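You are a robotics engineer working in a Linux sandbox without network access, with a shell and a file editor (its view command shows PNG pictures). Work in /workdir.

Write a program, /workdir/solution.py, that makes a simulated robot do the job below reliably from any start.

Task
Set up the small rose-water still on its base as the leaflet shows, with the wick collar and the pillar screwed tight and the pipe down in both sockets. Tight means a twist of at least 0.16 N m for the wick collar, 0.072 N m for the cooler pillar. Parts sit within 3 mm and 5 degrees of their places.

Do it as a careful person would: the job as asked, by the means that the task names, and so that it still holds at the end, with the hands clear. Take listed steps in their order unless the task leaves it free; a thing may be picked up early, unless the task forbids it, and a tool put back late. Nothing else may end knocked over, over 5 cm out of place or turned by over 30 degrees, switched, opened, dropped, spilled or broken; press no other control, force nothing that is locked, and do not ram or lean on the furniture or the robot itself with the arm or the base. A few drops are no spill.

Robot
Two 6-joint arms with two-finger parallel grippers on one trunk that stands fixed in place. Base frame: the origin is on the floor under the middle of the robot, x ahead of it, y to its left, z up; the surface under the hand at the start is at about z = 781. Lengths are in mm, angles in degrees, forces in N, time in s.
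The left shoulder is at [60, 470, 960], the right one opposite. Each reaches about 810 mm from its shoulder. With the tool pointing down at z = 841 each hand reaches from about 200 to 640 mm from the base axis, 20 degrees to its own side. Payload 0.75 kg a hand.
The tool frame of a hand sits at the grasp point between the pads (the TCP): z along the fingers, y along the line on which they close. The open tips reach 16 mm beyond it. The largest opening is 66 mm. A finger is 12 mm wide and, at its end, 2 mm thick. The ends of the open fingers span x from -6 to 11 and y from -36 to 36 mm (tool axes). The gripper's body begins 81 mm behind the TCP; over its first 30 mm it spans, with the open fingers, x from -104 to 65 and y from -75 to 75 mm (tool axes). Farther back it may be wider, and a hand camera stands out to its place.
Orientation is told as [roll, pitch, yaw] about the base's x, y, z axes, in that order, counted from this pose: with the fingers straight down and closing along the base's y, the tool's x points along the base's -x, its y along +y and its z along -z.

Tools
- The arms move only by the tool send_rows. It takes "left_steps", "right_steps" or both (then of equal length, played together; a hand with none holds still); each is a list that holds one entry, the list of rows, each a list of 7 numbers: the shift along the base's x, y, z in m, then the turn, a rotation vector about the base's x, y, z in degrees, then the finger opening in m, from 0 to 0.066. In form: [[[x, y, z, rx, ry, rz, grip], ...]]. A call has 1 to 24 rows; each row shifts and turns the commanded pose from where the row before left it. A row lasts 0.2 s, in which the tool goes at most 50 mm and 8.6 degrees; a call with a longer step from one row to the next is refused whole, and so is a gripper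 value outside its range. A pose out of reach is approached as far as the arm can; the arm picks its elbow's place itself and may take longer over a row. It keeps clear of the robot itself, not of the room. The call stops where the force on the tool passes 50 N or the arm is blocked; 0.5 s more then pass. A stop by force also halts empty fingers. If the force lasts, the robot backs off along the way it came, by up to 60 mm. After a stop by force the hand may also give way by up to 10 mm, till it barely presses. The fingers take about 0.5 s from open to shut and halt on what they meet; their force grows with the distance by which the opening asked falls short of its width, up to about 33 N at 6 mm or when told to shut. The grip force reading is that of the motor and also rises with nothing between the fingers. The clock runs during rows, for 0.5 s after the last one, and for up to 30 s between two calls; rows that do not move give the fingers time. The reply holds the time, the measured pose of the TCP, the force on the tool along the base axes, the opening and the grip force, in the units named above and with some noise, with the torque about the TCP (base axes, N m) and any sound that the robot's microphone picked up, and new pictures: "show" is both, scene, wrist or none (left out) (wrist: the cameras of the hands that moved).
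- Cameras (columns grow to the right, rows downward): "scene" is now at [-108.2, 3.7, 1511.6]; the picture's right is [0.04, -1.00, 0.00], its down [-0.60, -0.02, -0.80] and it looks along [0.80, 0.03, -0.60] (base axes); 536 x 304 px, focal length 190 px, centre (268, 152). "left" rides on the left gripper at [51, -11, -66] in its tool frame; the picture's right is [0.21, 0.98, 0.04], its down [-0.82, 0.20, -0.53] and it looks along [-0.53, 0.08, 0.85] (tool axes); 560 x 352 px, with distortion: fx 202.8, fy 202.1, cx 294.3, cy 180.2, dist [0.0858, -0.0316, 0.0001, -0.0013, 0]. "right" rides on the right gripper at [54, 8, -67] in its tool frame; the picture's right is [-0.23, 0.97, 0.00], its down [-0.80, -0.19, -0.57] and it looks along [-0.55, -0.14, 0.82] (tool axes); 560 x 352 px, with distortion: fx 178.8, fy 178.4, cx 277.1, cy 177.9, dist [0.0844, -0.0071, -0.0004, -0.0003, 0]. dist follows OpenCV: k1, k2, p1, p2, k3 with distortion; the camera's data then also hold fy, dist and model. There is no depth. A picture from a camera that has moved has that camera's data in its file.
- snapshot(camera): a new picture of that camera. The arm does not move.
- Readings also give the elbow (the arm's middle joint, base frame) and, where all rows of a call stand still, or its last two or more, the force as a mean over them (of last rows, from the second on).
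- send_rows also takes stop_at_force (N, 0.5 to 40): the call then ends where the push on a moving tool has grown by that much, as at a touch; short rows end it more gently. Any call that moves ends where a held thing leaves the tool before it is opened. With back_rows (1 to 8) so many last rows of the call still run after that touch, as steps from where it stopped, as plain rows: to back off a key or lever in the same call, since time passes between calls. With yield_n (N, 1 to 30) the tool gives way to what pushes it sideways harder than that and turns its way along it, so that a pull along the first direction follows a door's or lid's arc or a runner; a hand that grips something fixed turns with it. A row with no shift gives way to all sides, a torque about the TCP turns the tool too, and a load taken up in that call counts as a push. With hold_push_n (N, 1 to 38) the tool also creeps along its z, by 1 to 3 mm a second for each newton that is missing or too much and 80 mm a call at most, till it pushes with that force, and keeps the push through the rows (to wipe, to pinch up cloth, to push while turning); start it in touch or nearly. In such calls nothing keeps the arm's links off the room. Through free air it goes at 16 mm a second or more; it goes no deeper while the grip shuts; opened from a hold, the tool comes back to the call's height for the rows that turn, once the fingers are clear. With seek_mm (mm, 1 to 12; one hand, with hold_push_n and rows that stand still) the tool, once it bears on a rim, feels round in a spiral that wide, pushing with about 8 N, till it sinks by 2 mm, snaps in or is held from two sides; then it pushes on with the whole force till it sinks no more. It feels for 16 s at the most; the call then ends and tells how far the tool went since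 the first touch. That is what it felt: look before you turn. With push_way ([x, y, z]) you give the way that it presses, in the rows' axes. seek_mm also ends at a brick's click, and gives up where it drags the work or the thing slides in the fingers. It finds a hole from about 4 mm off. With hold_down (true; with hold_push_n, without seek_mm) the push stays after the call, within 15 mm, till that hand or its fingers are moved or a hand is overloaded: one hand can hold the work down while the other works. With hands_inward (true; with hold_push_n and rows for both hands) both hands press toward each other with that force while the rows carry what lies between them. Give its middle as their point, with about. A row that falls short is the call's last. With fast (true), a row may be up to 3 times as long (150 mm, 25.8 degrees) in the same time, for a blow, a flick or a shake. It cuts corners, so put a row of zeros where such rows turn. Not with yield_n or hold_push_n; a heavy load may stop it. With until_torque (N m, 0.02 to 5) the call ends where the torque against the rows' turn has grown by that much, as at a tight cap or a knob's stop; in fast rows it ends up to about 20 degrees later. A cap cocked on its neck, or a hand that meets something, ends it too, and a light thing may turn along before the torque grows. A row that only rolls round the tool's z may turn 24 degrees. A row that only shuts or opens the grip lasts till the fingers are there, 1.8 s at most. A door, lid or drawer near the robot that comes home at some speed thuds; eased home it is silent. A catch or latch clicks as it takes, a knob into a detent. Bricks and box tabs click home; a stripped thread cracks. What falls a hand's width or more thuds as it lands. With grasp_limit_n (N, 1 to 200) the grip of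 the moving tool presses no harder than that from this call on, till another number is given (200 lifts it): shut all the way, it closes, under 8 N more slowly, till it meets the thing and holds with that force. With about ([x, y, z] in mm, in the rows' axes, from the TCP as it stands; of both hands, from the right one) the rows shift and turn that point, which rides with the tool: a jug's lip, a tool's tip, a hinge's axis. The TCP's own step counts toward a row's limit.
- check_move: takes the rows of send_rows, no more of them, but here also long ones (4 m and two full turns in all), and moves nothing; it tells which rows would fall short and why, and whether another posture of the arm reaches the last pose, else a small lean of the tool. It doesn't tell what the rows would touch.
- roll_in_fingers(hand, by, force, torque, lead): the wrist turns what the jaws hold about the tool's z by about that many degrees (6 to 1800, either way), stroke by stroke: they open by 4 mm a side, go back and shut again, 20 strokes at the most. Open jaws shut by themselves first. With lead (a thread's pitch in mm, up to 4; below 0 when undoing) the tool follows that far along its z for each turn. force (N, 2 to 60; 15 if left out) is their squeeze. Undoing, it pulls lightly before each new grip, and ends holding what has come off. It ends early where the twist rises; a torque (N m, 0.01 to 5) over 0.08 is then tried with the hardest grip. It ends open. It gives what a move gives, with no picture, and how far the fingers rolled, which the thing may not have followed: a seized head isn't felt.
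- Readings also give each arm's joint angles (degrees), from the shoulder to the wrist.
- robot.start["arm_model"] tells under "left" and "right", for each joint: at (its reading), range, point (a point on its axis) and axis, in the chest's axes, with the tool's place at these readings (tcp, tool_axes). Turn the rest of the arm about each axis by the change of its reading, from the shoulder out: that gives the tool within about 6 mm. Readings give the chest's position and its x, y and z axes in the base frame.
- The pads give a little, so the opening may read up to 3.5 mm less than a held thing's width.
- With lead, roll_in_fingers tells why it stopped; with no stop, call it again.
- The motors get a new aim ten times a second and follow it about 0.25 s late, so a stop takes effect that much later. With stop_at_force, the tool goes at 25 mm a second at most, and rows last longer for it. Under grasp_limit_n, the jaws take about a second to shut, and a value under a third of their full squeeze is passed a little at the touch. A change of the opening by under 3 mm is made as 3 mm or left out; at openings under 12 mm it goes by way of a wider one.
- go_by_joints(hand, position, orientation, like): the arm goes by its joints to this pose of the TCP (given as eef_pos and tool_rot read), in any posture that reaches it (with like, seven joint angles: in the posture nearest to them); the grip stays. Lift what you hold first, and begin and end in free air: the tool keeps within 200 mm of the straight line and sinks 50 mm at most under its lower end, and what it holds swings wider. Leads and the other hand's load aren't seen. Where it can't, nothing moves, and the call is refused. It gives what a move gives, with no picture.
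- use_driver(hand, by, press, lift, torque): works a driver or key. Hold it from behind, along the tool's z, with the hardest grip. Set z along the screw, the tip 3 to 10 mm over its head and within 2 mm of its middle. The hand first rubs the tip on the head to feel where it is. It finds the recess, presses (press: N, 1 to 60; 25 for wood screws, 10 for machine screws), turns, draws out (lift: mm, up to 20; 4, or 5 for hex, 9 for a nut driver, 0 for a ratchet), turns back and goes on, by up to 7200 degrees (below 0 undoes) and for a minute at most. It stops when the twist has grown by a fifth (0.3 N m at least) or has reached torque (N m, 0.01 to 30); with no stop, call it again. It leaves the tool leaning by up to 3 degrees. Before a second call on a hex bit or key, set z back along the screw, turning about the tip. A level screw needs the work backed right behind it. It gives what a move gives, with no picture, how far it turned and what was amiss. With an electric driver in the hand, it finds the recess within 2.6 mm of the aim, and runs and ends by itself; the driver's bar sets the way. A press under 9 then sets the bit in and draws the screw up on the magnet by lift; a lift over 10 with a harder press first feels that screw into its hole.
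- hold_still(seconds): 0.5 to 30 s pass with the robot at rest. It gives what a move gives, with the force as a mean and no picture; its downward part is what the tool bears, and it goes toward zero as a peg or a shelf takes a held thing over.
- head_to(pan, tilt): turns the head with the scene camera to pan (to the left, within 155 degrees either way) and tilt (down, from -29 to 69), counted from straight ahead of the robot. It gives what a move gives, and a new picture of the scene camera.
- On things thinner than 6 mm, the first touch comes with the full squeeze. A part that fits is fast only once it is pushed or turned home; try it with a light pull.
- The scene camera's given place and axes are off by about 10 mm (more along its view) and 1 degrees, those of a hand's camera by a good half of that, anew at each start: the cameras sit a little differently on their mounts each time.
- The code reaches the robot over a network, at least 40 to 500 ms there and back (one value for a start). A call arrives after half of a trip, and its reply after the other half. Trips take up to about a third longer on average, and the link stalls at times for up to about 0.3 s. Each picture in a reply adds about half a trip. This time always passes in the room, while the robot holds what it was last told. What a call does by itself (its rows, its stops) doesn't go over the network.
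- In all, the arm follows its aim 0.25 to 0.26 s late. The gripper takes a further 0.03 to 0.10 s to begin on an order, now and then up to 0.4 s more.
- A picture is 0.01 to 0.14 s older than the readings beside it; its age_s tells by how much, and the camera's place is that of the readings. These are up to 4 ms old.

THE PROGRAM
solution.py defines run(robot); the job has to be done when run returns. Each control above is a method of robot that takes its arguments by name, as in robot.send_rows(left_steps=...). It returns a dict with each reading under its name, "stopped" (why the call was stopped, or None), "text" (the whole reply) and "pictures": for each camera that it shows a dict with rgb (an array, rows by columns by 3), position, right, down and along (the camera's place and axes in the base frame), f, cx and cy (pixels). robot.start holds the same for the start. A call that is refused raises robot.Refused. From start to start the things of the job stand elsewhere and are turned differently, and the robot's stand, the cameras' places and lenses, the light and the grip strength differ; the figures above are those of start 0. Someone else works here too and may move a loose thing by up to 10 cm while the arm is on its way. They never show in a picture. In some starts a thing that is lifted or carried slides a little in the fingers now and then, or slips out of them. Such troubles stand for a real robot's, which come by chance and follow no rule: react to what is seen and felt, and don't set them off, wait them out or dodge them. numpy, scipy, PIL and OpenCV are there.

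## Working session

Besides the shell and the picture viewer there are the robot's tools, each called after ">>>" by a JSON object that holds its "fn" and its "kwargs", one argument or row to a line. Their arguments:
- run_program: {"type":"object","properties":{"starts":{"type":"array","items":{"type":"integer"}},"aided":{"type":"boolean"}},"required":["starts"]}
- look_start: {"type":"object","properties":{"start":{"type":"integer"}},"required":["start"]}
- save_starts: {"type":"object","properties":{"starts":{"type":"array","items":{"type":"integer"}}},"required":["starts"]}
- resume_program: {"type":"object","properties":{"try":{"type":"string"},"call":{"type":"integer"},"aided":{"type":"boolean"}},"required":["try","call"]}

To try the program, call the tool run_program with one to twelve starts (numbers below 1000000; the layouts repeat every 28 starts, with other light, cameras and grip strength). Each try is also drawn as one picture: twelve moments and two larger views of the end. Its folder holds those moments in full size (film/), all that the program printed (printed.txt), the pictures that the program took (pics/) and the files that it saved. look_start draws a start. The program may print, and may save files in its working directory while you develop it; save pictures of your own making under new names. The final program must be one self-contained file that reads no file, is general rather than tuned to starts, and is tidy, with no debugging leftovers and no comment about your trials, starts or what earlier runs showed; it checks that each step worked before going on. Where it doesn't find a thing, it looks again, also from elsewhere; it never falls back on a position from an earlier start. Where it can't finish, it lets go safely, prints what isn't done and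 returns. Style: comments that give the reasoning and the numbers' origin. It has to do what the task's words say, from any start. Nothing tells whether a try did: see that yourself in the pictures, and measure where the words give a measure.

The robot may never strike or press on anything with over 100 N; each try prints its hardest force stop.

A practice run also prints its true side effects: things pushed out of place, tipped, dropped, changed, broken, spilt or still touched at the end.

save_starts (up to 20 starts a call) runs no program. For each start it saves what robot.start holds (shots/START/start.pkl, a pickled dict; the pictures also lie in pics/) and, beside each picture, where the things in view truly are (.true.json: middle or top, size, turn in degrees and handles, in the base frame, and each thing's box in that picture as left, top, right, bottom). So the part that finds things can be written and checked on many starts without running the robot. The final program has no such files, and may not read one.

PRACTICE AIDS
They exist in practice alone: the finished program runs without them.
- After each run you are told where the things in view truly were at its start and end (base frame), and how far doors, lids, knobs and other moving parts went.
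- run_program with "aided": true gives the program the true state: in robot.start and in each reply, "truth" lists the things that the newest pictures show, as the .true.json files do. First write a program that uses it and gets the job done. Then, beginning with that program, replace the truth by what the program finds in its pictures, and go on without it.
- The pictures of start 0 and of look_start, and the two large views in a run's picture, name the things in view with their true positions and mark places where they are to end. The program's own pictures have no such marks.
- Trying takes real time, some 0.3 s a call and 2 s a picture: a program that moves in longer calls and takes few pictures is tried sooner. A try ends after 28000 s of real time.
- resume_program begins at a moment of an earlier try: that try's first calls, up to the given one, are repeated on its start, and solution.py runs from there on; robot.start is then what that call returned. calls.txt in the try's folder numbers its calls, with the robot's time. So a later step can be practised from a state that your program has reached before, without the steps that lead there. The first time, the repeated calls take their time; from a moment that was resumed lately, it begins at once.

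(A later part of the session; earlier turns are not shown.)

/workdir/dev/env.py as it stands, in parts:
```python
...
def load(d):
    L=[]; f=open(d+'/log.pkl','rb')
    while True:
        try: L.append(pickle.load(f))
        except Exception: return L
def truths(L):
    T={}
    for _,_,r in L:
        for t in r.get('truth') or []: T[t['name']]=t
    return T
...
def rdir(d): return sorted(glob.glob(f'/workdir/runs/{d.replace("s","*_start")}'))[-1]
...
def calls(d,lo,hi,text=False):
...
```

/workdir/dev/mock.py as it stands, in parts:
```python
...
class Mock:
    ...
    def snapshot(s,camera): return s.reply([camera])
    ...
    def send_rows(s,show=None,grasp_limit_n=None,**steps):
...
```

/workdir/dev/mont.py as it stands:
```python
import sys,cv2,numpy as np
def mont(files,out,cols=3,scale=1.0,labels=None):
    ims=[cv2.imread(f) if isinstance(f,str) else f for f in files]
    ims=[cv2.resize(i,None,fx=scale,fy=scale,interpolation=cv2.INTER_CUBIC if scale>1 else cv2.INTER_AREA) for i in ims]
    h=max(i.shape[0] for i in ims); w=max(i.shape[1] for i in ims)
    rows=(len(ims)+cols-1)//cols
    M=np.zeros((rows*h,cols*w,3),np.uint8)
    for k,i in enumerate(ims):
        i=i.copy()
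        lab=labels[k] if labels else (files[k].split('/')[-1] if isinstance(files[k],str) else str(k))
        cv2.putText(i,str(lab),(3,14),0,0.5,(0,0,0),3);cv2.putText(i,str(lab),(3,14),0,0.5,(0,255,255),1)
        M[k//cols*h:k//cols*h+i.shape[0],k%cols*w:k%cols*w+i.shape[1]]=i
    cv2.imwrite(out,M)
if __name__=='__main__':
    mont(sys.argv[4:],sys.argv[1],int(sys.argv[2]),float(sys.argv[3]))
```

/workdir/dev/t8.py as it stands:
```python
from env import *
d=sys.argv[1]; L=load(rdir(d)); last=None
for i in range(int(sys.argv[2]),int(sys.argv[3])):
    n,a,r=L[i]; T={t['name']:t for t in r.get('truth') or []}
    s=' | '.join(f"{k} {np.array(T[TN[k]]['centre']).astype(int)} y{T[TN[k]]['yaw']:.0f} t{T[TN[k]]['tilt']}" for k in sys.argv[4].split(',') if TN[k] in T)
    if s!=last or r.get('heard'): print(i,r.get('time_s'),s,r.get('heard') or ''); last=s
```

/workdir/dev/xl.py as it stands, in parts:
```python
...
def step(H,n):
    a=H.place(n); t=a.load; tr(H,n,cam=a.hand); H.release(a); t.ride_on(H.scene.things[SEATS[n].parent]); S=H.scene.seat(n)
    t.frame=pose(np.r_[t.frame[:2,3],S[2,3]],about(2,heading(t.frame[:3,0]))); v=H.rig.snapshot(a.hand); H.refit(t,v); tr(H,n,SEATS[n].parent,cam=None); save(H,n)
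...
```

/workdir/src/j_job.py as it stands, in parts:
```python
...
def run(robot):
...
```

```bash
cd /workdir/dev; python3 t8.py 043s31 40 160 drum | tail -3; python3 -c "
from env import *
calls('043s31',277,279,True)" | cut -c1-330; awk '/^== seat burner call 588/{p=1} /^== seat ring/{p=0} p' ../runs/043_start31/dbg.txt | grep -v "review\|above\|pivot\|near\|bearer\|check base\|down" | sed 's/  */ /g; s/ base .*//' | cut -c1-110; awk '/^== tighten collar/{p=1} /^== seat burner/{p=0} p' ../runs/043_start44/dbg.txt | grep -A1 "stroke " | grep -v "^--" | paste - - | sed 's/  */ /g' | tail -7
```

```text
40 98.0 drum [ 513 -209  839] y-85 t0 
277 l 2 [0. 0. 0.] [0. 0. 0.] 0 gap 27.6 452.9 [372.  -9. 972.] [ 54.  26.  74.  12.  54. -91.] F [-5. 10. -1.] 
    []
278 l 3 [-1.  0. -0.] [  4.  -8. -18.] 0 gap 28.7 454.1 [372.  -9. 973.] [  54.   28.   72.   12.   56. -107.] F [-8. 12.  0.] 
    []
279 l 2 [0. 0. 0.] [0. 0. 0.] 43 gap 42.3 455.9 [372. -10. 972.] [  54.   28.   72.   12.   56. -107.] F [ 4. -6.  3.] 
    []
== seat burner call 588 t 898.5
 meet 17.7 [ 389. -4. 1012.] 32.0
 meet 12.7 [373. 159. 876.] 32.0
 meet 15.3 [ 362. 46. 1043.] 25.0
 meet 4.8 [481. -24. 891.] 30.0
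 meet 16.4 [409. -5. 923.] 30.0
 meet 15.1 [ 395. -157. 1031.] 34.0
burner 77.7 [('left', 49, 106), ('right', 50, 90), ('left', 29, 10)]
 meet 14.8 [358. -91. 947.] 31.0
 inhand burner 0.69 200 [ 0.5 -0.3 0.2 0.1 -0.5 0.5]
 check burner 0.43 409 [ 0.5 0.3 -1.5 -0.1 0.8 0. ]
 check burner 0.42 417 [0.4 0.2 0.1 0.2 0.2 0.1]
 approach [ 36.5 -28.2 13.7 3.1 -1. -6.6] [2.7, -34.3, 22.9]
 grip 0.0 49.9 26.1
FAIL burner the fingers have missed the burner 604
== recover burner call 604 t 953.7
 inhand burner 0.72 197 [-0.7 -0.1 -0.1 0.1 -0.4 0.5]
== seat burner call 633 t 1004.5
 meet 18.1 [383. -72. 978.] 34.0
 meet 14.1 [ 458. -120. 967.] 31.0
 meet 13.1 [371. -30. 938.] 32.0
 meet 4.7 [523. 13. 909.] 34.0
 meet 13.6 [368. 46. 932.] 33.0
 meet 8.8 [455. -85. 978.] 14.0
burner 74.3 [('left', 49, 105), ('right', 50, 90), ('left', 29, 15)]
 meet 13.1 [376. 56. 947.] 29.0
 inhand burner 0.64 197 [-0.1 -0.1 0.1 -0. -1.2 0. ]
 check burner 0.47 407 [ 0.3 -0.4 -0.3 0.8 -1.4 0.2]
 check burner 0.46 414 [ 0.2 -0.1 -0.2 0.4 -0.2 0.2]
FAIL burner a move would leave the right arm's reach 643
== recover burner call 643 t 1046.0
 inhand burner 0.53 203 [-0.3 -0.3 -0.1 -0. -1.3 0.1]
 found? head [ 495. -212. 842.] 0.0 [0.27] 0.45 True
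 found? head [ 788. -340. 826.] 0.0 [0.15] 0.27 False
 found? head [501. -15. 841.] 0.0 [0.15] 0.26 False
 found? head [ 788. -378. 825.] 0.0 [0.15] 0.23 False
 found? head [ 766. -255. 826.] 0.0 [0.13] 0.21 False
 found? head [529. 113. 840.] 0.0 [0.12] 0.4 False
 found? head [797. -53. 832.] 77.0 [0.22] 0.38 False
== seat burner call 672 t 1096.8
 meet 10.0 [405. 52. 913.] 32.0
 meet 6.4 [404. -66. 927.] 11.0
 meet 15.8 [392. 48. 898.] 30.0
 meet 11.2 [ 434. -133. 941.] 26.0
 meet 15.6 [426. 18. 945.] 32.0
 meet 15.4 [386. 79. 925.] 34.0
burner 66.9 [('left', 49, 104), ('right', 50, 80), ('left', 29, 40)]
 meet 11.6 [428. -42. 887.] 35.0
 inhand burner 0.89 197 [-0.3 -0.4 0.2 -0.1 -0. 0. ]
 check burner 0.45 423 [-0.2 -1.9 0.1 -3.3 1.3 0.5]
 check burner 0.51 444 [ 0.4 0.5 0. -0.7 0.4 0.1]
FAIL burner a move would leave the right arm's reach 685
== recover burner call 685 t 1156.9
 inhand burner 0.76 176 [-0.8 -0.4 -0.5 -0. -0.2 0.3]
 inhand burner 0.71 202 [ 1.2 -0.1 0.3 0. 3.3 0.2]
 TRUE 697 burner [ 162.7 -122.1 3.8] yaw 163 tilt 92
 found? head [514. 323. 848.] 0.0 [0.39] 0.63 False
 found? head [ 792. -333. 808.] 115.0 [0.17] 0.34 False
 found? head [ 781. -370. 828.] 75.0 [0.16] 0.33 False
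 found? head [ 796. -362. 820.] 108.0 [0.17] 0.31 False
 found? head [ 592. -216. 834.] 104.0 [0.15] 0.31 False
 found? head [ 782. -288. 829.] 87.0 [0.16] 0.31 False
 found? head [ 784. -411. 823.] 68.0 [0.15] 0.3 False
== seat burner call 754 t 1269.9
 meet 8.9 [ 432. -103. 1001.] 52.0
burner 26.3 [('right', 50, 125), ('left', 50, 10)]
 check burner 0.75 306 [ 0.2 -1.1 0.6 0.5 1.1 -0.6]
 check burner 0.72 308 [ 0.2 0.2 -0. 0. 0.1 0.4]
 approach [-0.5 0.7 0.1 0.3 0.4 -0.5] [0.9, 4.4, 3.2]
 grip 48.3 49.9 32.7
 inhand burner 0.84 165 [-0.2 -0.1 0.1 0. 0.5 0. ]
 meet 9.4 [391. -35. 990.] 43.0
 inhand burner 0.82 161 [ 0.3 -0.2 0.4 0. 0.7 0.2]
 check burner 0.5 623 [-0.2 -0.1 -0.4 0.6 1.4 -0.9]
 check burner 0.51 683 [-0.7 -0.3 -0.9 0.7 0.4 -0. ]
 approach [ 0.2 0.5 -0. 0. -0.2 -0.2] [-7.2, 8.7, -0.6]
 grip 48.6 49.9 33.2
 inhand burner 0.51 613 [-0.7 -0.3 -0. 0.1 -0.5 -0. ]
 vantage [-20. -28. 5.] 0.6 1.0
 inhand burner 0.62 607 [ 0.4 -0.2 0.3 0.2 0.8 -0.1]
 inhand burner 0.6 610 [ 0.4 0.2 0.1 -0.2 0.2 0. ]
 TRUE 796 burner [-0.9 -0.7 6.8] yaw 67 tilt 0
 verify burner 0.57 988 [0.3 0.4 0.4]
 TRUE 808 burner [ 0.1 -0.5 -1.2] yaw 67 tilt 0
 stroke 950 0.06 -0.006 26.0 6 [-0. 0. 0.]	 TRUE 207 collar dist-seat 1.4 yaw -97 tilt 19/19
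 stroke 970 0.096 0.026 26.0 7 [-0. 0. 0.]	 TRUE 208 collar dist-seat 1.4 yaw -117 tilt 19/19
 stroke 990 0.09 0.032 26.0 8 [-0. 0. 0.]	 TRUE 209 collar dist-seat 1.4 yaw -138 tilt 19/19
 stroke 1010 -0.012 -0.032 26.0 9 [-0. 0. 0.]	 TRUE 210 collar dist-seat 1.7 yaw -159 tilt 19/19
 stroke 1030 0.505 0.482 26.0 0 [-0. 0. 0.]	 TRUE 219 collar dist-seat 1.6 yaw -178 tilt 20/20
 stroke 1050 0.4 0.353 26.0 1 [-0. 0. 0.]	 TRUE 226 collar dist-seat 1.4 yaw 163 tilt 20/20
 stroke 1070 0.523 0.477 26.0 2 [0. 0. 0.]	 TRUE 234 collar dist-seat 0.7 yaw 143 tilt 20/20
```

```bash
cd /workdir/dev; awk '/^== tighten collar/{p=1} /^== seat burner/{p=0} p' ../runs/043_start44/dbg.txt | grep -A1 "stroke " | grep -v "^--" | paste - - | awk '{printf "%s:%s(s%s,d%s) ", $2,$3,$6,$(NF-4)}'; echo; grep -m1 "strokes" ../runs/043_start44/dbg.txt; grep "FINAL collar" ../runs/043_start44/dbg.txt; cat > t1_.py <<'E'
from env import *
L=load(rdir('043s44'))
for i in list(range(196,203))+list(range(209,237)):
    n,a,r=L[i]
    if n!='send_rows': print(i,n); continue
    h=[k for k in a if k.endswith('steps')][0][:-6]; o='left' if h=='right' else 'right'; s=np.array(a[h+'_steps'][0]); T=truths(L[i:i+1])
    print(i,h[0],len(s),round(s[-1,6]*1e3),r[h+'_finger_gap'],np.delete(r[h+'_joint angles'],2).round(),np.round(r[h+'_contact_force']),r[h+'_ft_torque'],'| other',np.round(r[o+'_eef_pos']),r[o+'_ft_torque'],[T[k]['yaw'] for k in ('wick collar','spirit burner') if k in T])
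print(load(rdir('043s31'))[279][2]['text'][-700:])
E
python3 t1_.py | sed 's/  */ /g; s/\. / /g'
```

```text
230:0.022(s0,d5.8) 250:0.036(s1,d5.5) 270:0.044(s2,d4.5) 290:-0.0(s3,d5.5) 310:0.047(s4,d4.6) 330:0.048(s5,d4.6) 350:0.122(s6,d4.9) 370:0.096(s7,d4.5) 390:0.099(s8,d4.5) 410:0.092(s9,d4.5) 430:0.021(s0,d3.6) 450:0.058(s1,d4.5) 470:0.047(s2,d3.7) 490:0.008(s3,d3.6) 510:0.025(s4,d3.6) 530:-0.006(s5,d3.7) 550:0.01(s6,d3.6) 570:0.044(s7,d3.4) 590:0.057(s8,d2.7) 610:0.017(s9,d2.6) 630:0.053(s0,d2.3) 650:0.173(s1,d2.6) 670:0.295(s2,d2.3) 690:0.306(s3,d2.6) 710:0.47(s4,d2.7) 730:0.541(s5,d2.3) 750:0.493(s6,d2.3) 770:0.672(s7,d2.3) 790:0.711(s8,d2.4) 810:0.05(s9,d2.3) 830:0.044(s0,d1.4) 850:0.094(s1,d2.6) 870:0.028(s2,d1.7) 890:0.039(s3,d1.7) 910:0.054(s4,d1.7) 930:0.097(s5,d1.8) 950:0.06(s6,d1.4) 970:0.096(s7,d1.4) 990:0.09(s8,d1.4) 1010:-0.012(s9,d1.7) 1030:0.505(s0,d1.6) 1050:0.4(s1,d1.4) 1070:0.523(s2,d0.7) 
  strokes 9.8 left 0.0 19.0 200.0
FINAL collar dist-seat 0.2 yaw 143 tilt 0/0
196 l 2 0 29.2 [41 34 55 14 73 74.] [-5 4 -2.] [-0.17, -0.15, 0.08] | other [464 40 954.] [-0.2, -0.13, -0.14] [-55.0, -96.0]
197 l 3 0 29.2 [41 34 54 14 74 55.] [-16 12 -4.] [-0.03, 0.0, 0.07] | other [464 41 955.] [-0.18, -0.14, -0.07] [-75.0, -96.0]
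198 l 3 0 29.2 [41 35 53 14 74 35.] [-14 11 -0.] [-0.41, -0.14, 0.13] | other [465 39 955.] [0.28, 0.0, 0.13] [-96.0, -96.0]
199 l 3 0 29.2 [41 35 53 15 75 14.] [-6 4 1.] [0.12, 0.11, 0.01] | other [465 39 954.] [0.09, 0.01, 0.05] [-117.0, -96.0]
200 l 3 0 29.2 [41 36 52 15 76 -6.] [-11 7 -0.] [-0.21, -0.04, 0.05] | other [465 39 954.] [0.12, -0.08, 0.15] [-136.0, -96.0]
201 l 3 0 29.2 [ 41 36 51 15 76 -26.] [-9 5 -0.] [0.04, 0.21, 0.0] | other [465 39 954.] [0.07, -0.04, 0.14] [-156.0, -96.0]
202 l 3 0 29.2 [ 41 36 51 14 77 -45.] [-14 10 0.] [-0.11, 0.08, 0.08] | other [465 39 954.] [0.04, -0.08, 0.07] [-174.0, -96.0]
209 l 3 0 29.2 [ 41 36 51 13 76 -105.] [ 3 -5 -1.] [-0.11, 0.24, -0.01] | other [466 39 955.] [-0.01, -0.12, -0.03] [126.0, -96.0]
210 l 3 0 29.2 [ 41 36 51 14 76 -125.] [-15 11 -1.] [-0.05, -0.04, 0.03] | other [467 38 954.] [0.14, 0.07, 0.09] [105.0, -96.0]
211 l 2 43 43.2 [ 41 36 51 13 76 -126.] [-13 11 -4.] [-0.11, -0.03, 0.02] | other [466 39 954.] [0.01, 0.03, -0.1] [105.0, -96.0]
212 l 24 43 42.8 [41 37 51 14 76 50.] [-2 3 5.] [-0.15, -0.05, -0.17] | other [475 32 953.] [0.33, 0.09, 0.27] [104.0, -97.0]
213 l 3 43 42.8 [42 37 51 14 76 73.] [-1 -1 6.] [0.02, -0.05, -0.26] | other [476 31 953.] [0.22, 0.12, 0.31] [107.0, -97.0]
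214 l 2 43 43.5 [41 40 45 14 79 73.] [-17 13 -3.] [-0.06, -0.14, 0.12] | other [471 35 953.] [-0.03, 0.02, 0.01] [108.0, -97.0]
215 l 1 43 43.5 [40 40 45 14 78 73.] [ 2 -2 8.] [0.23, 0.35, -0.03] | other [472 34 953.] [0.09, 0.08, 0.06] [108.0, -97.0]
216 l 1 43 43.2 [40 40 45 14 78 73.] [ 6 -7 11.] [0.35, 0.28, -0.05] | other [472 34 950.] [0.07, 0.11, 0.13] [108.0, -97.0]
217 l 1 43 43.2 [40 40 45 15 78 73.] [ 2 -6 8.] [0.11, 0.08, 0.08] | other [472 34 949.] [-0.19, -0.07, 0.07] [108.0, -97.0]
218 l 2 0 28.2 [40 40 45 14 79 73.] [-8 5 3.] [0.16, 0.21, -0.08] | other [475 32 950.] [-0.07, 0.0, -0.04] [104.0, -97.0]
219 l 3 0 27.9 [40 40 45 14 79 55.] [ 16 -12 4.] [-0.01, 0.41, 0.42] | other [474 33 951.] [0.02, -0.17, -0.53] [85.0, -97.0]
220 l 2 43 43.2 [40 40 45 14 78 53.] [ 17 -13 5.] [0.19, 0.25, -0.08] | other [470 36 951.] [-0.08, 0.01, -0.24] [86.0, -97.0]
221 l 2 43 42.8 [40 37 50 14 76 53.] [ 17 -14 5.] [0.15, 0.23, -0.09] | other [466 38 951.] [-0.15, -0.05, -0.27] [86.0, -96.0]
222 l 1 43 43.2 [40 36 52 14 75 54.] [ 16 -13 4.] [0.2, 0.17, -0.11] | other [465 39 951.] [-0.16, -0.05, -0.2] [86.0, -96.0]
223 l 1 43 43.2 [40 36 52 14 75 54.] [ 7 -2 -2.] [-0.17, -0.17, 0.04] | other [465 39 951.] [-0.11, -0.04, -0.27] [86.0, -96.0]
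224 l 1 43 42.8 [41 36 52 14 75 54.] [ 14 -10 3.] [0.1, 0.1, -0.06] | other [465 39 951.] [-0.11, -0.09, -0.19] [86.0, -96.0]
225 l 2 0 28.2 [41 36 52 14 75 54.] [ 5 -1 -0.] [-0.16, -0.07, 0.05] | other [465 39 951.] [-0.14, -0.05, -0.18] [86.0, -96.0]
226 l 3 0 27.9 [41 36 52 14 75 36.] [-1 3 0.] [-0.31, -0.09, 0.43] | other [465 39 951.] [-0.02, -0.18, -0.44] [67.0, -96.0]
227 l 2 43 43.2 [41 36 52 14 75 34.] [ 1 0 -2.] [-0.03, -0.12, 0.07] | other [465 39 951.] [-0.16, -0.08, -0.07] [66.0, -96.0]
228 l 2 43 42.8 [41 35 53 14 74 34.] [ 16 -14 4.] [0.12, 0.23, -0.09] | other [464 40 951.] [-0.14, -0.05, -0.14] [66.0, -96.0]
229 l 1 43 42.8 [41 35 54 14 74 34.] [ 15 -13 4.] [0.15, 0.23, -0.1] | other [464 40 951.] [-0.1, -0.04, -0.15] [66.0, -96.0]
230 l 1 43 42.8 [40 35 54 14 74 34.] [-1 2 1.] [0.07, 0.07, -0.02] | other [464 40 951.] [-0.18, -0.12, -0.06] [66.0, -96.0]
231 l 1 43 43.2 [40 35 54 14 74 34.] [-11 13 -1.] [-0.19, -0.2, 0.07] | other [464 40 950.] [0.01, -0.02, -0.17] [66.0, -96.0]
232 l 1 43 43.2 [41 35 54 14 74 34.] [ 8 -4 11.] [0.3, 0.18, -0.01] | other [465 39 950.] [0.04, 0.03, -0.03] [66.0, -96.0]
233 l 2 0 28.2 [41 35 54 14 74 34.] [-10 12 0.] [-0.22, -0.26, 0.1] | other [464 39 949.] [-0.22, -0.15, -0.16] [64.0, -96.0]
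234 l 3 0 27.9 [41 36 53 14 74 16.] [-8 11 -0.] [0.0, 0.04, 0.54] | other [465 39 950.] [-0.02, -0.17, -0.4] [47.0, -96.0]
235 l 2 42 41.8 [41 36 53 14 74 14.] [-7 9 0.] [-0.06, -0.04, 0.06] | other [465 39 950.] [-0.06, -0.1, -0.23] [47.0, -96.0]
236 l 10 42 42.2 [40 33 50 14 81 14.] [ 0 0 -6.] [-0.1, -0.21, 0.07] | other [465 39 951.] [-0.22, -0.11, -0.07] [47.0, -96.0]
74.0, 315.7, 1199.1]
left hand out of reach, approached as far as the arm can: row 1 (row 1: the arm can't take that pose from this posture; short by 0.0 mm and 4.0 degrees)
right_eef_pos: [394.4, -32.8, 949.0]
right_tool_rot: [37.8, -80.4, 88.2]
right_contact_force: [-9.4, -6.5, 0.6]
right_mean force: [-9.87, -6.38, 0.08]
right_ft_torque: [0.07, -0.02, -0.11]
right_finger_gap: 48.6
right_grip_force: 32.6
right_joint angles: [31.6, 48.6, 0.0, 68.9, 81.1, 90.7, -112.0]
right_elbow: [285.1, -331.1, 1114.1]
left joints allow a turn about the tool's z of: [60.0, -280.0]
chest position: [-0.1, -0.2, 959.8]
chest axes: [[1.0, 0.0, 0.0], [0.0, 1.0, 0.0], [0.0, 0.0, 1.0]]
head pan, tilt: [0.0, 47.9]
```

```bash
cd /workdir/dev; grep SOUND ../runs/043_start44/dbg.txt; grep "stroke 630" -A1 ../runs/043_start44/dbg.txt | head -2; sed -i 's/list(range(196,203))+list(range(209,237))/range(int(sys.argv[2]),int(sys.argv[3]))/; s/rdir(.043s44.)/rdir(sys.argv[1])/; /043s31/d' t1_.py; cp t1_.py tq.py; python3 tq.py 043s44 172 196 | sed 's/  */ /g; s/\. / /g'; python3 - <<'E'
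import subprocess,pickle,numpy as np
subprocess.run('python3 tw5.py 039 >/dev/null 2>&1',shell=True)
out=pickle.load(open('/tmp/tw5.pkl','rb'))
for d,n,c in out:
    if len(c)<8 or d<'039': continue
    c=np.array(c); step=np.diff(c[:,0]); dy=-((np.diff(c[:,5])+180)%360-180)
    hi=[(int(c[k+1,0]),float(c[k+1,2]),int(dy[k])) for k in range(len(dy)) if c[k+1,2]>(0.2 if n=='collar' else .13) and dy[k]>0.5*step[k]]
    if len(hi)>1: print(d,n,hi)
E
```

```text
   stroke 630 0.053 0.032 22.0 0 [0. 0. 0.]
     TRUE 176 collar dist-seat 2.3 yaw -143 tilt 19/19
172 l 3 43 43.5 [41 36 52 13 76 74.] [ 0 -0 1.] [-0.06, -0.06, 0.03] | other [466 39 955.] [-0.07, -0.06, 0.0] [142.0, -95.0]
173 l 1 43 43.5 [41 36 52 13 76 74.] [ 4 -3 2.] [0.14, 0.0, -0.02] | other [466 39 955.] [-0.05, -0.02, 0.02] [142.0, -95.0]
174 l 1 43 43.2 [41 36 52 13 76 74.] [ 8 -6 5.] [-0.01, 0.07, -0.02] | other [466 39 955.] [-0.01, 0.0, -0.01] [142.0, -95.0]
175 l 2 0 28.2 [41 36 52 13 76 74.] [ 7 -5 6.] [0.09, 0.1, -0.04] | other [465 39 954.] [-0.02, -0.04, 0.03] [142.0, -95.0]
176 l 3 0 28.2 [41 36 52 14 76 55.] [0 1 2.] [-0.08, 0.14, 0.0] | other [464 39 954.] [0.16, -0.04, -0.01] [122.0, -95.0]
177 l 3 0 28.2 [41 36 52 13 76 35.] [-7 6 -0.] [-0.03, 0.1, 0.15] | other [464 40 955.] [0.04, -0.14, -0.1] [102.0, -95.0]
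178 l 3 0 28.2 [41 36 52 13 76 16.] [ 2 -1 3.] [-0.04, 0.22, 0.23] | other [463 40 955.] [0.06, -0.08, -0.13] [81.0, -95.0]
179 l 3 0 28.2 [41 36 52 13 76 -4.] [ 8 -6 7.] [0.04, 0.34, 0.19] | other [464 40 954.] [0.21, -0.03, -0.07] [61.0, -95.0]
180 l 3 0 27.9 [ 41 36 52 13 76 -23.] [ 5 -5 5.] [-0.02, 0.35, 0.36] | other [464 40 954.] [0.07, -0.19, -0.19] [42.0, -95.0]
181 l 3 0 28.2 [ 42 35 53 13 75 -43.] [ 4 -4 -3.] [-0.37, -0.02, 0.53] | other [464 40 954.] [0.07, -0.25, -0.44] [23.0, -96.0]
182 l 3 0 28.2 [ 42 35 53 12 75 -63.] [ 17 -15 5.] [0.11, 0.61, 0.25] | other [464 40 955.] [0.02, -0.35, -0.35] [4.0, -96.0]
183 l 3 0 27.9 [ 42 35 54 12 74 -82.] [ 16 -15 4.] [0.02, 0.68, 0.4] | other [464 40 955.] [0.09, -0.4, -0.45] [-15.0, -96.0]
184 l 3 0 27.9 [ 42 34 54 12 74 -102.] [ 12 -10 1.] [-0.17, 0.44, 0.53] | other [464 40 955.] [0.01, -0.46, -0.47] [-34.0, -96.0]
185 l 2 43 42.8 [ 42 34 54 12 74 -105.] [ 12 -11 2.] [0.06, 0.2, 0.0] | other [464 40 955.] [-0.09, 0.03, -0.13] [-35.0, -96.0]
186 l 2 43 42.8 [ 41 35 53 13 76 -106.] [-13 12 -6.] [-0.13, -0.24, 0.07] | other [464 40 955.] [-0.03, -0.05, -0.12] [-35.0, -96.0]
187 l 1 43 42.8 [ 41 35 53 13 76 -106.] [-13 11 -5.] [-0.12, -0.24, 0.1] | other [464 40 955.] [-0.07, -0.05, -0.11] [-35.0, -96.0]
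188 l 1 43 42.8 [ 41 35 52 13 76 -105.] [-11 10 -3.] [0.04, 0.15, -0.06] | other [464 40 955.] [-0.06, -0.05, -0.11] [-35.0, -96.0]
189 l 1 43 42.8 [ 41 35 52 13 76 -105.] [-11 8 -1.] [0.16, 0.25, -0.04] | other [464 40 955.] [-0.03, -0.02, -0.09] [-35.0, -96.0]
190 l 2 0 28.2 [ 41 36 52 13 76 -106.] [-14 13 -0.] [-0.33, -0.27, 0.08] | other [465 40 955.] [0.07, -0.01, -0.13] [-35.0, -96.0]
191 l 3 0 28.2 [ 41 36 52 13 76 -125.] [ 1 -3 3.] [0.17, 0.16, 0.02] | other [465 39 955.] [0.06, 0.05, -0.09] [-55.0, -96.0]
192 l 2 43 43.2 [ 41 36 52 13 76 -125.] [ 2 -3 3.] [0.17, 0.28, -0.06] | other [465 39 955.] [-0.05, -0.03, -0.06] [-55.0, -96.0]
193 l 24 43 43.2 [41 36 52 13 76 51.] [ 3 -1 3.] [0.16, 0.25, -0.14] | other [464 40 954.] [-0.1, -0.05, -0.07] [-55.0, -96.0]
194 l 3 43 43.2 [40 36 52 13 75 74.] [ 6 -0 5.] [0.18, -0.03, -0.06] | other [464 39 952.] [-0.12, -0.09, -0.01] [-55.0, -96.0]
195 l 1 43 43.2 [41 35 54 14 74 74.] [ 15 -13 3.] [0.28, 0.13, -0.04] | other [464 40 954.] [-0.16, -0.05, -0.06] [-55.0, -96.0]
040s2 collar [(750, 0.219, 19), (1110, 0.585, 13)]
042s16 pillar [(72, 0.145, 18), (90, 0.169, 18)]
042s16 pillar [(730, 0.164, 20), (810, 0.137, 21)]
043s32 collar [(780, 0.252, 21), (800, 0.312, 22)]
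043s44 collar [(670, 0.251, 21), (690, 0.298, 20), (710, 0.445, 19), (730, 0.547, 18), (750, 0.483, 19), (770, 0.628, 19), (790, 0.653, 19), (1030, 0.482, 19), (1050, 0.353, 19), (1070, 0.477, 20)]
```

```bash
cd /workdir; grep -n "" runs/043_start44/calls.txt | sed -n 233,237p | cut -c1-120; cat > solution.py <<'E'
import numpy as np, cv2
from scipy.spatial.transform import Rotation
def run(robot):
    r=robot.start; ims=[]
    def show(r,tag):
        T={t['name']:t for t in r.get('truth') or []}
        print(tag,r['left_finger_gap'],round(r['left_joint angles'][-1]),np.round(r['left_contact_force']),r['left_ft_torque'],r['right_ft_torque'],[(T[k]['yaw'],T[k]['centre']) for k in ('wick collar','spirit burner') if k in T],r.get('heard'))
    for c in ('left','right'): ims.append(robot.snapshot(camera=c)['pictures'][c]['rgb'])
    z=Rotation.from_euler('xyz',r['left_tool_rot'],degrees=True).apply([0,0,-1])
    x=Rotation.from_euler('xyz',r['left_tool_rot'],degrees=True).apply([-1,0,0])
    for k in range(8):
        r=robot.send_rows(left_steps=[[[0,0,0,*(z*6.7),0]]*3]); show(r,k)
        if k==0:
            for c in ('left','right'): ims.append(robot.snapshot(camera=c)['pictures'][c]['rgb'])
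    cv2.imwrite('mine.png',cv2.resize(np.vstack([np.hstack(ims[:2]),np.hstack(ims[2:])])[...,::-1],None,fx=1.5,fy=1.5))
E
```

```text
233:233 411.8 s send_rows
234:234 413.1 s send_rows
235:235 414.6 s send_rows
236:236 417.3 s send_rows
237:237 417.5 s snapshot
```

>>> {"fn": "resume_program", "kwargs": {
  "try": "043_start44",
  "call": 233,
  "aided": true
}}

```text
start 44: the program ran to its end; ended at 425 s after 12 calls; force stops 0; side effects: rs burner is still touched; rs wick is still touched; picture: runs/044_start44/film.png
truly, at the start (base frame, mm): still base middle [547.0, 23.0, 804.0], turned -91.0 degrees; spirit burner middle [687.0, -174.0, 826.0], turned -172.0 degrees; stove ring middle [686.0, -337.0, 843.0], turned -41.0 degrees; still pot middle [530.0, -377.0, 851.0], turned 49.0 degrees; petal basket middle [598.0, -201.0, 838.0], turned 115.0 degrees; onion head middle [514.0, -237.0, 849.0], turned -56.0 degrees; receiver bottle middle [525.0, 495.0, 847.0], turned -178.0 degrees; drip funnel middle [411.0, -262.0, 807.0], turned -79.0 degrees; cooler drum middle [521.0, 349.0, 841.0], turned 122.0 degrees; swan neck pipe middle [393.0, 329.0, 828.0], turned 119.0 degrees; cooler pillar middle [417.0, 436.0, 873.0], turned 172.0 degrees; still cooler board middle [491.0, 399.0, 812.0], turned 125.0 degrees
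truly, at the end (base frame, mm): still base middle [547.0, 24.0, 804.0], turned -91.0 degrees; spirit burner middle [462.0, 49.0, 961.0], turned -96.0 degrees; stove ring middle [686.0, -337.0, 843.0], turned -41.0 degrees; still pot middle [530.0, -377.0, 851.0], turned 49.0 degrees; petal basket middle [598.0, -201.0, 838.0], turned 115.0 degrees; onion head middle [514.0, -237.0, 849.0], turned -56.0 degrees; receiver bottle middle [525.0, 495.0, 847.0], turned -178.0 degrees; drip funnel middle [411.0, -262.0, 807.0], turned -79.0 degrees; cooler drum middle [521.0, 349.0, 841.0], turned 122.0 degrees; swan neck pipe middle [393.0, 329.0, 828.0], turned 119.0 degrees; wick collar middle [459.0, 57.0, 981.0], turned -1.0 degrees; cooler pillar middle [417.0, 436.0, 873.0], turned 172.0 degrees; still cooler board middle [491.0, 399.0, 812.0], turned 125.0 degrees; still pot board middle [593.0, -290.0, 798.0], turned 104.0 degrees
truly, parts that move: pepper mill drawer slides from 0 (shut) to 70 (open) mm: -0 at the start, -0 to -0 on the way, -0 at the end
0 27.9 16 [-10.  10.  -0.] [0.02, -0.03, 0.67] [-0.13, -0.22, -0.55] [(47.0, [467.0, 54.0, 984.0]), (-96.0, [469.0, 46.0, 963.0])] None
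1 27.9 -3 [-12.  13.   0.] [-0.5, -0.12, 0.9] [0.19, -0.17, -0.71] [(28.0, [467.0, 54.0, 985.0]), (-97.0, [469.0, 46.0, 964.0])] None
2 28.2 -23 [-4.  3.  2.] [-0.25, -0.15, 0.99] [0.04, -0.21, -0.68] [(10.0, [468.0, 53.0, 984.0]), (-97.0, [470.0, 46.0, 963.0])] None
3 28.9 -44 [-10.   9.   0.] [-0.28, 0.05, 0.67] [-0.01, -0.18, -0.56] [(-2.0, [469.0, 53.0, 984.0]), (-97.0, [471.0, 45.0, 964.0])] None
4 27.9 -64 [-12.  14.  -3.] [-0.28, -0.09, 0.54] [0.05, -0.11, -0.54] [(-3.0, [470.0, 52.0, 985.0]), (-98.0, [472.0, 44.0, 964.0])] None
5 25.8 -86 [-8. 14.  1.] [-0.13, -0.24, 0.21] [0.08, -0.03, -0.34] [(-2.0, [469.0, 52.0, 985.0]), (-97.0, [471.0, 44.0, 964.0])] None
6 21.4 -106 [2. 7. 3.] [0.1, 0.07, 0.1] [0.04, -0.07, -0.14] [(-2.0, [465.0, 54.0, 984.0]), (-97.0, [467.0, 46.0, 963.0])] None
7 0.0 -126 [2. 5. 3.] [-0.18, -0.1, -0.01] [-0.08, -0.12, -0.02] [(-1.0, [459.0, 57.0, 981.0]), (-96.0, [462.0, 49.0, 961.0])] None
```

```bash
cd /workdir && wc -l src/* && ls dev
```

```text
   159 src/a_kinematics.py
   187 src/b_rig.py
   217 src/c_camera.py
   149 src/d_shapes.py
   188 src/e_fit.py
   290 src/f_scene.py
   121 src/g_room.py
   337 src/h_plan.py
   402 src/i_handling.py
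   276 src/j_job.py
  2326 total
F10.pkl
__pycache__
an6.py
bias.py
build.py
c1.py
cal2.py
calcheck.py
cam0.py
dbg3.py
desc.sh
design.py
det0.py
det1.py
dt.py
e1.py
e_.py
ed.py
env.py
f1.py
f2.py
feas.py
feas2.py
feas3.py
feas4.py
feas5.py
fit2.py
fitkin.py
fitshape.py
fr.py
j2.pkl
j2.py
j2b.py
kin0.py
lag.py
m1.png
m2.png
mock.py
mont.py
o1.txt
o2.txt
pd.py
pics.py
plot.py
r1.py
rec.py
res.py
sfm0.py
sh3.py
stiff.py
summ.py
t1.py
t1_.py
t2.py
t3.py
t4.py
t5.py
t6.py
t7.py
t8.py
tab.py
tab.txt
tq.py
tr.py
tw.py
tw2.py
tw3.py
tw4.py
tw5.py
tw6.py
x1.py
x10.py
x11.py
x12.py
x2.py
x3.py
x4.py
x5.py
x6.py
x7.py
x8.py
x9.py
xl.py
```

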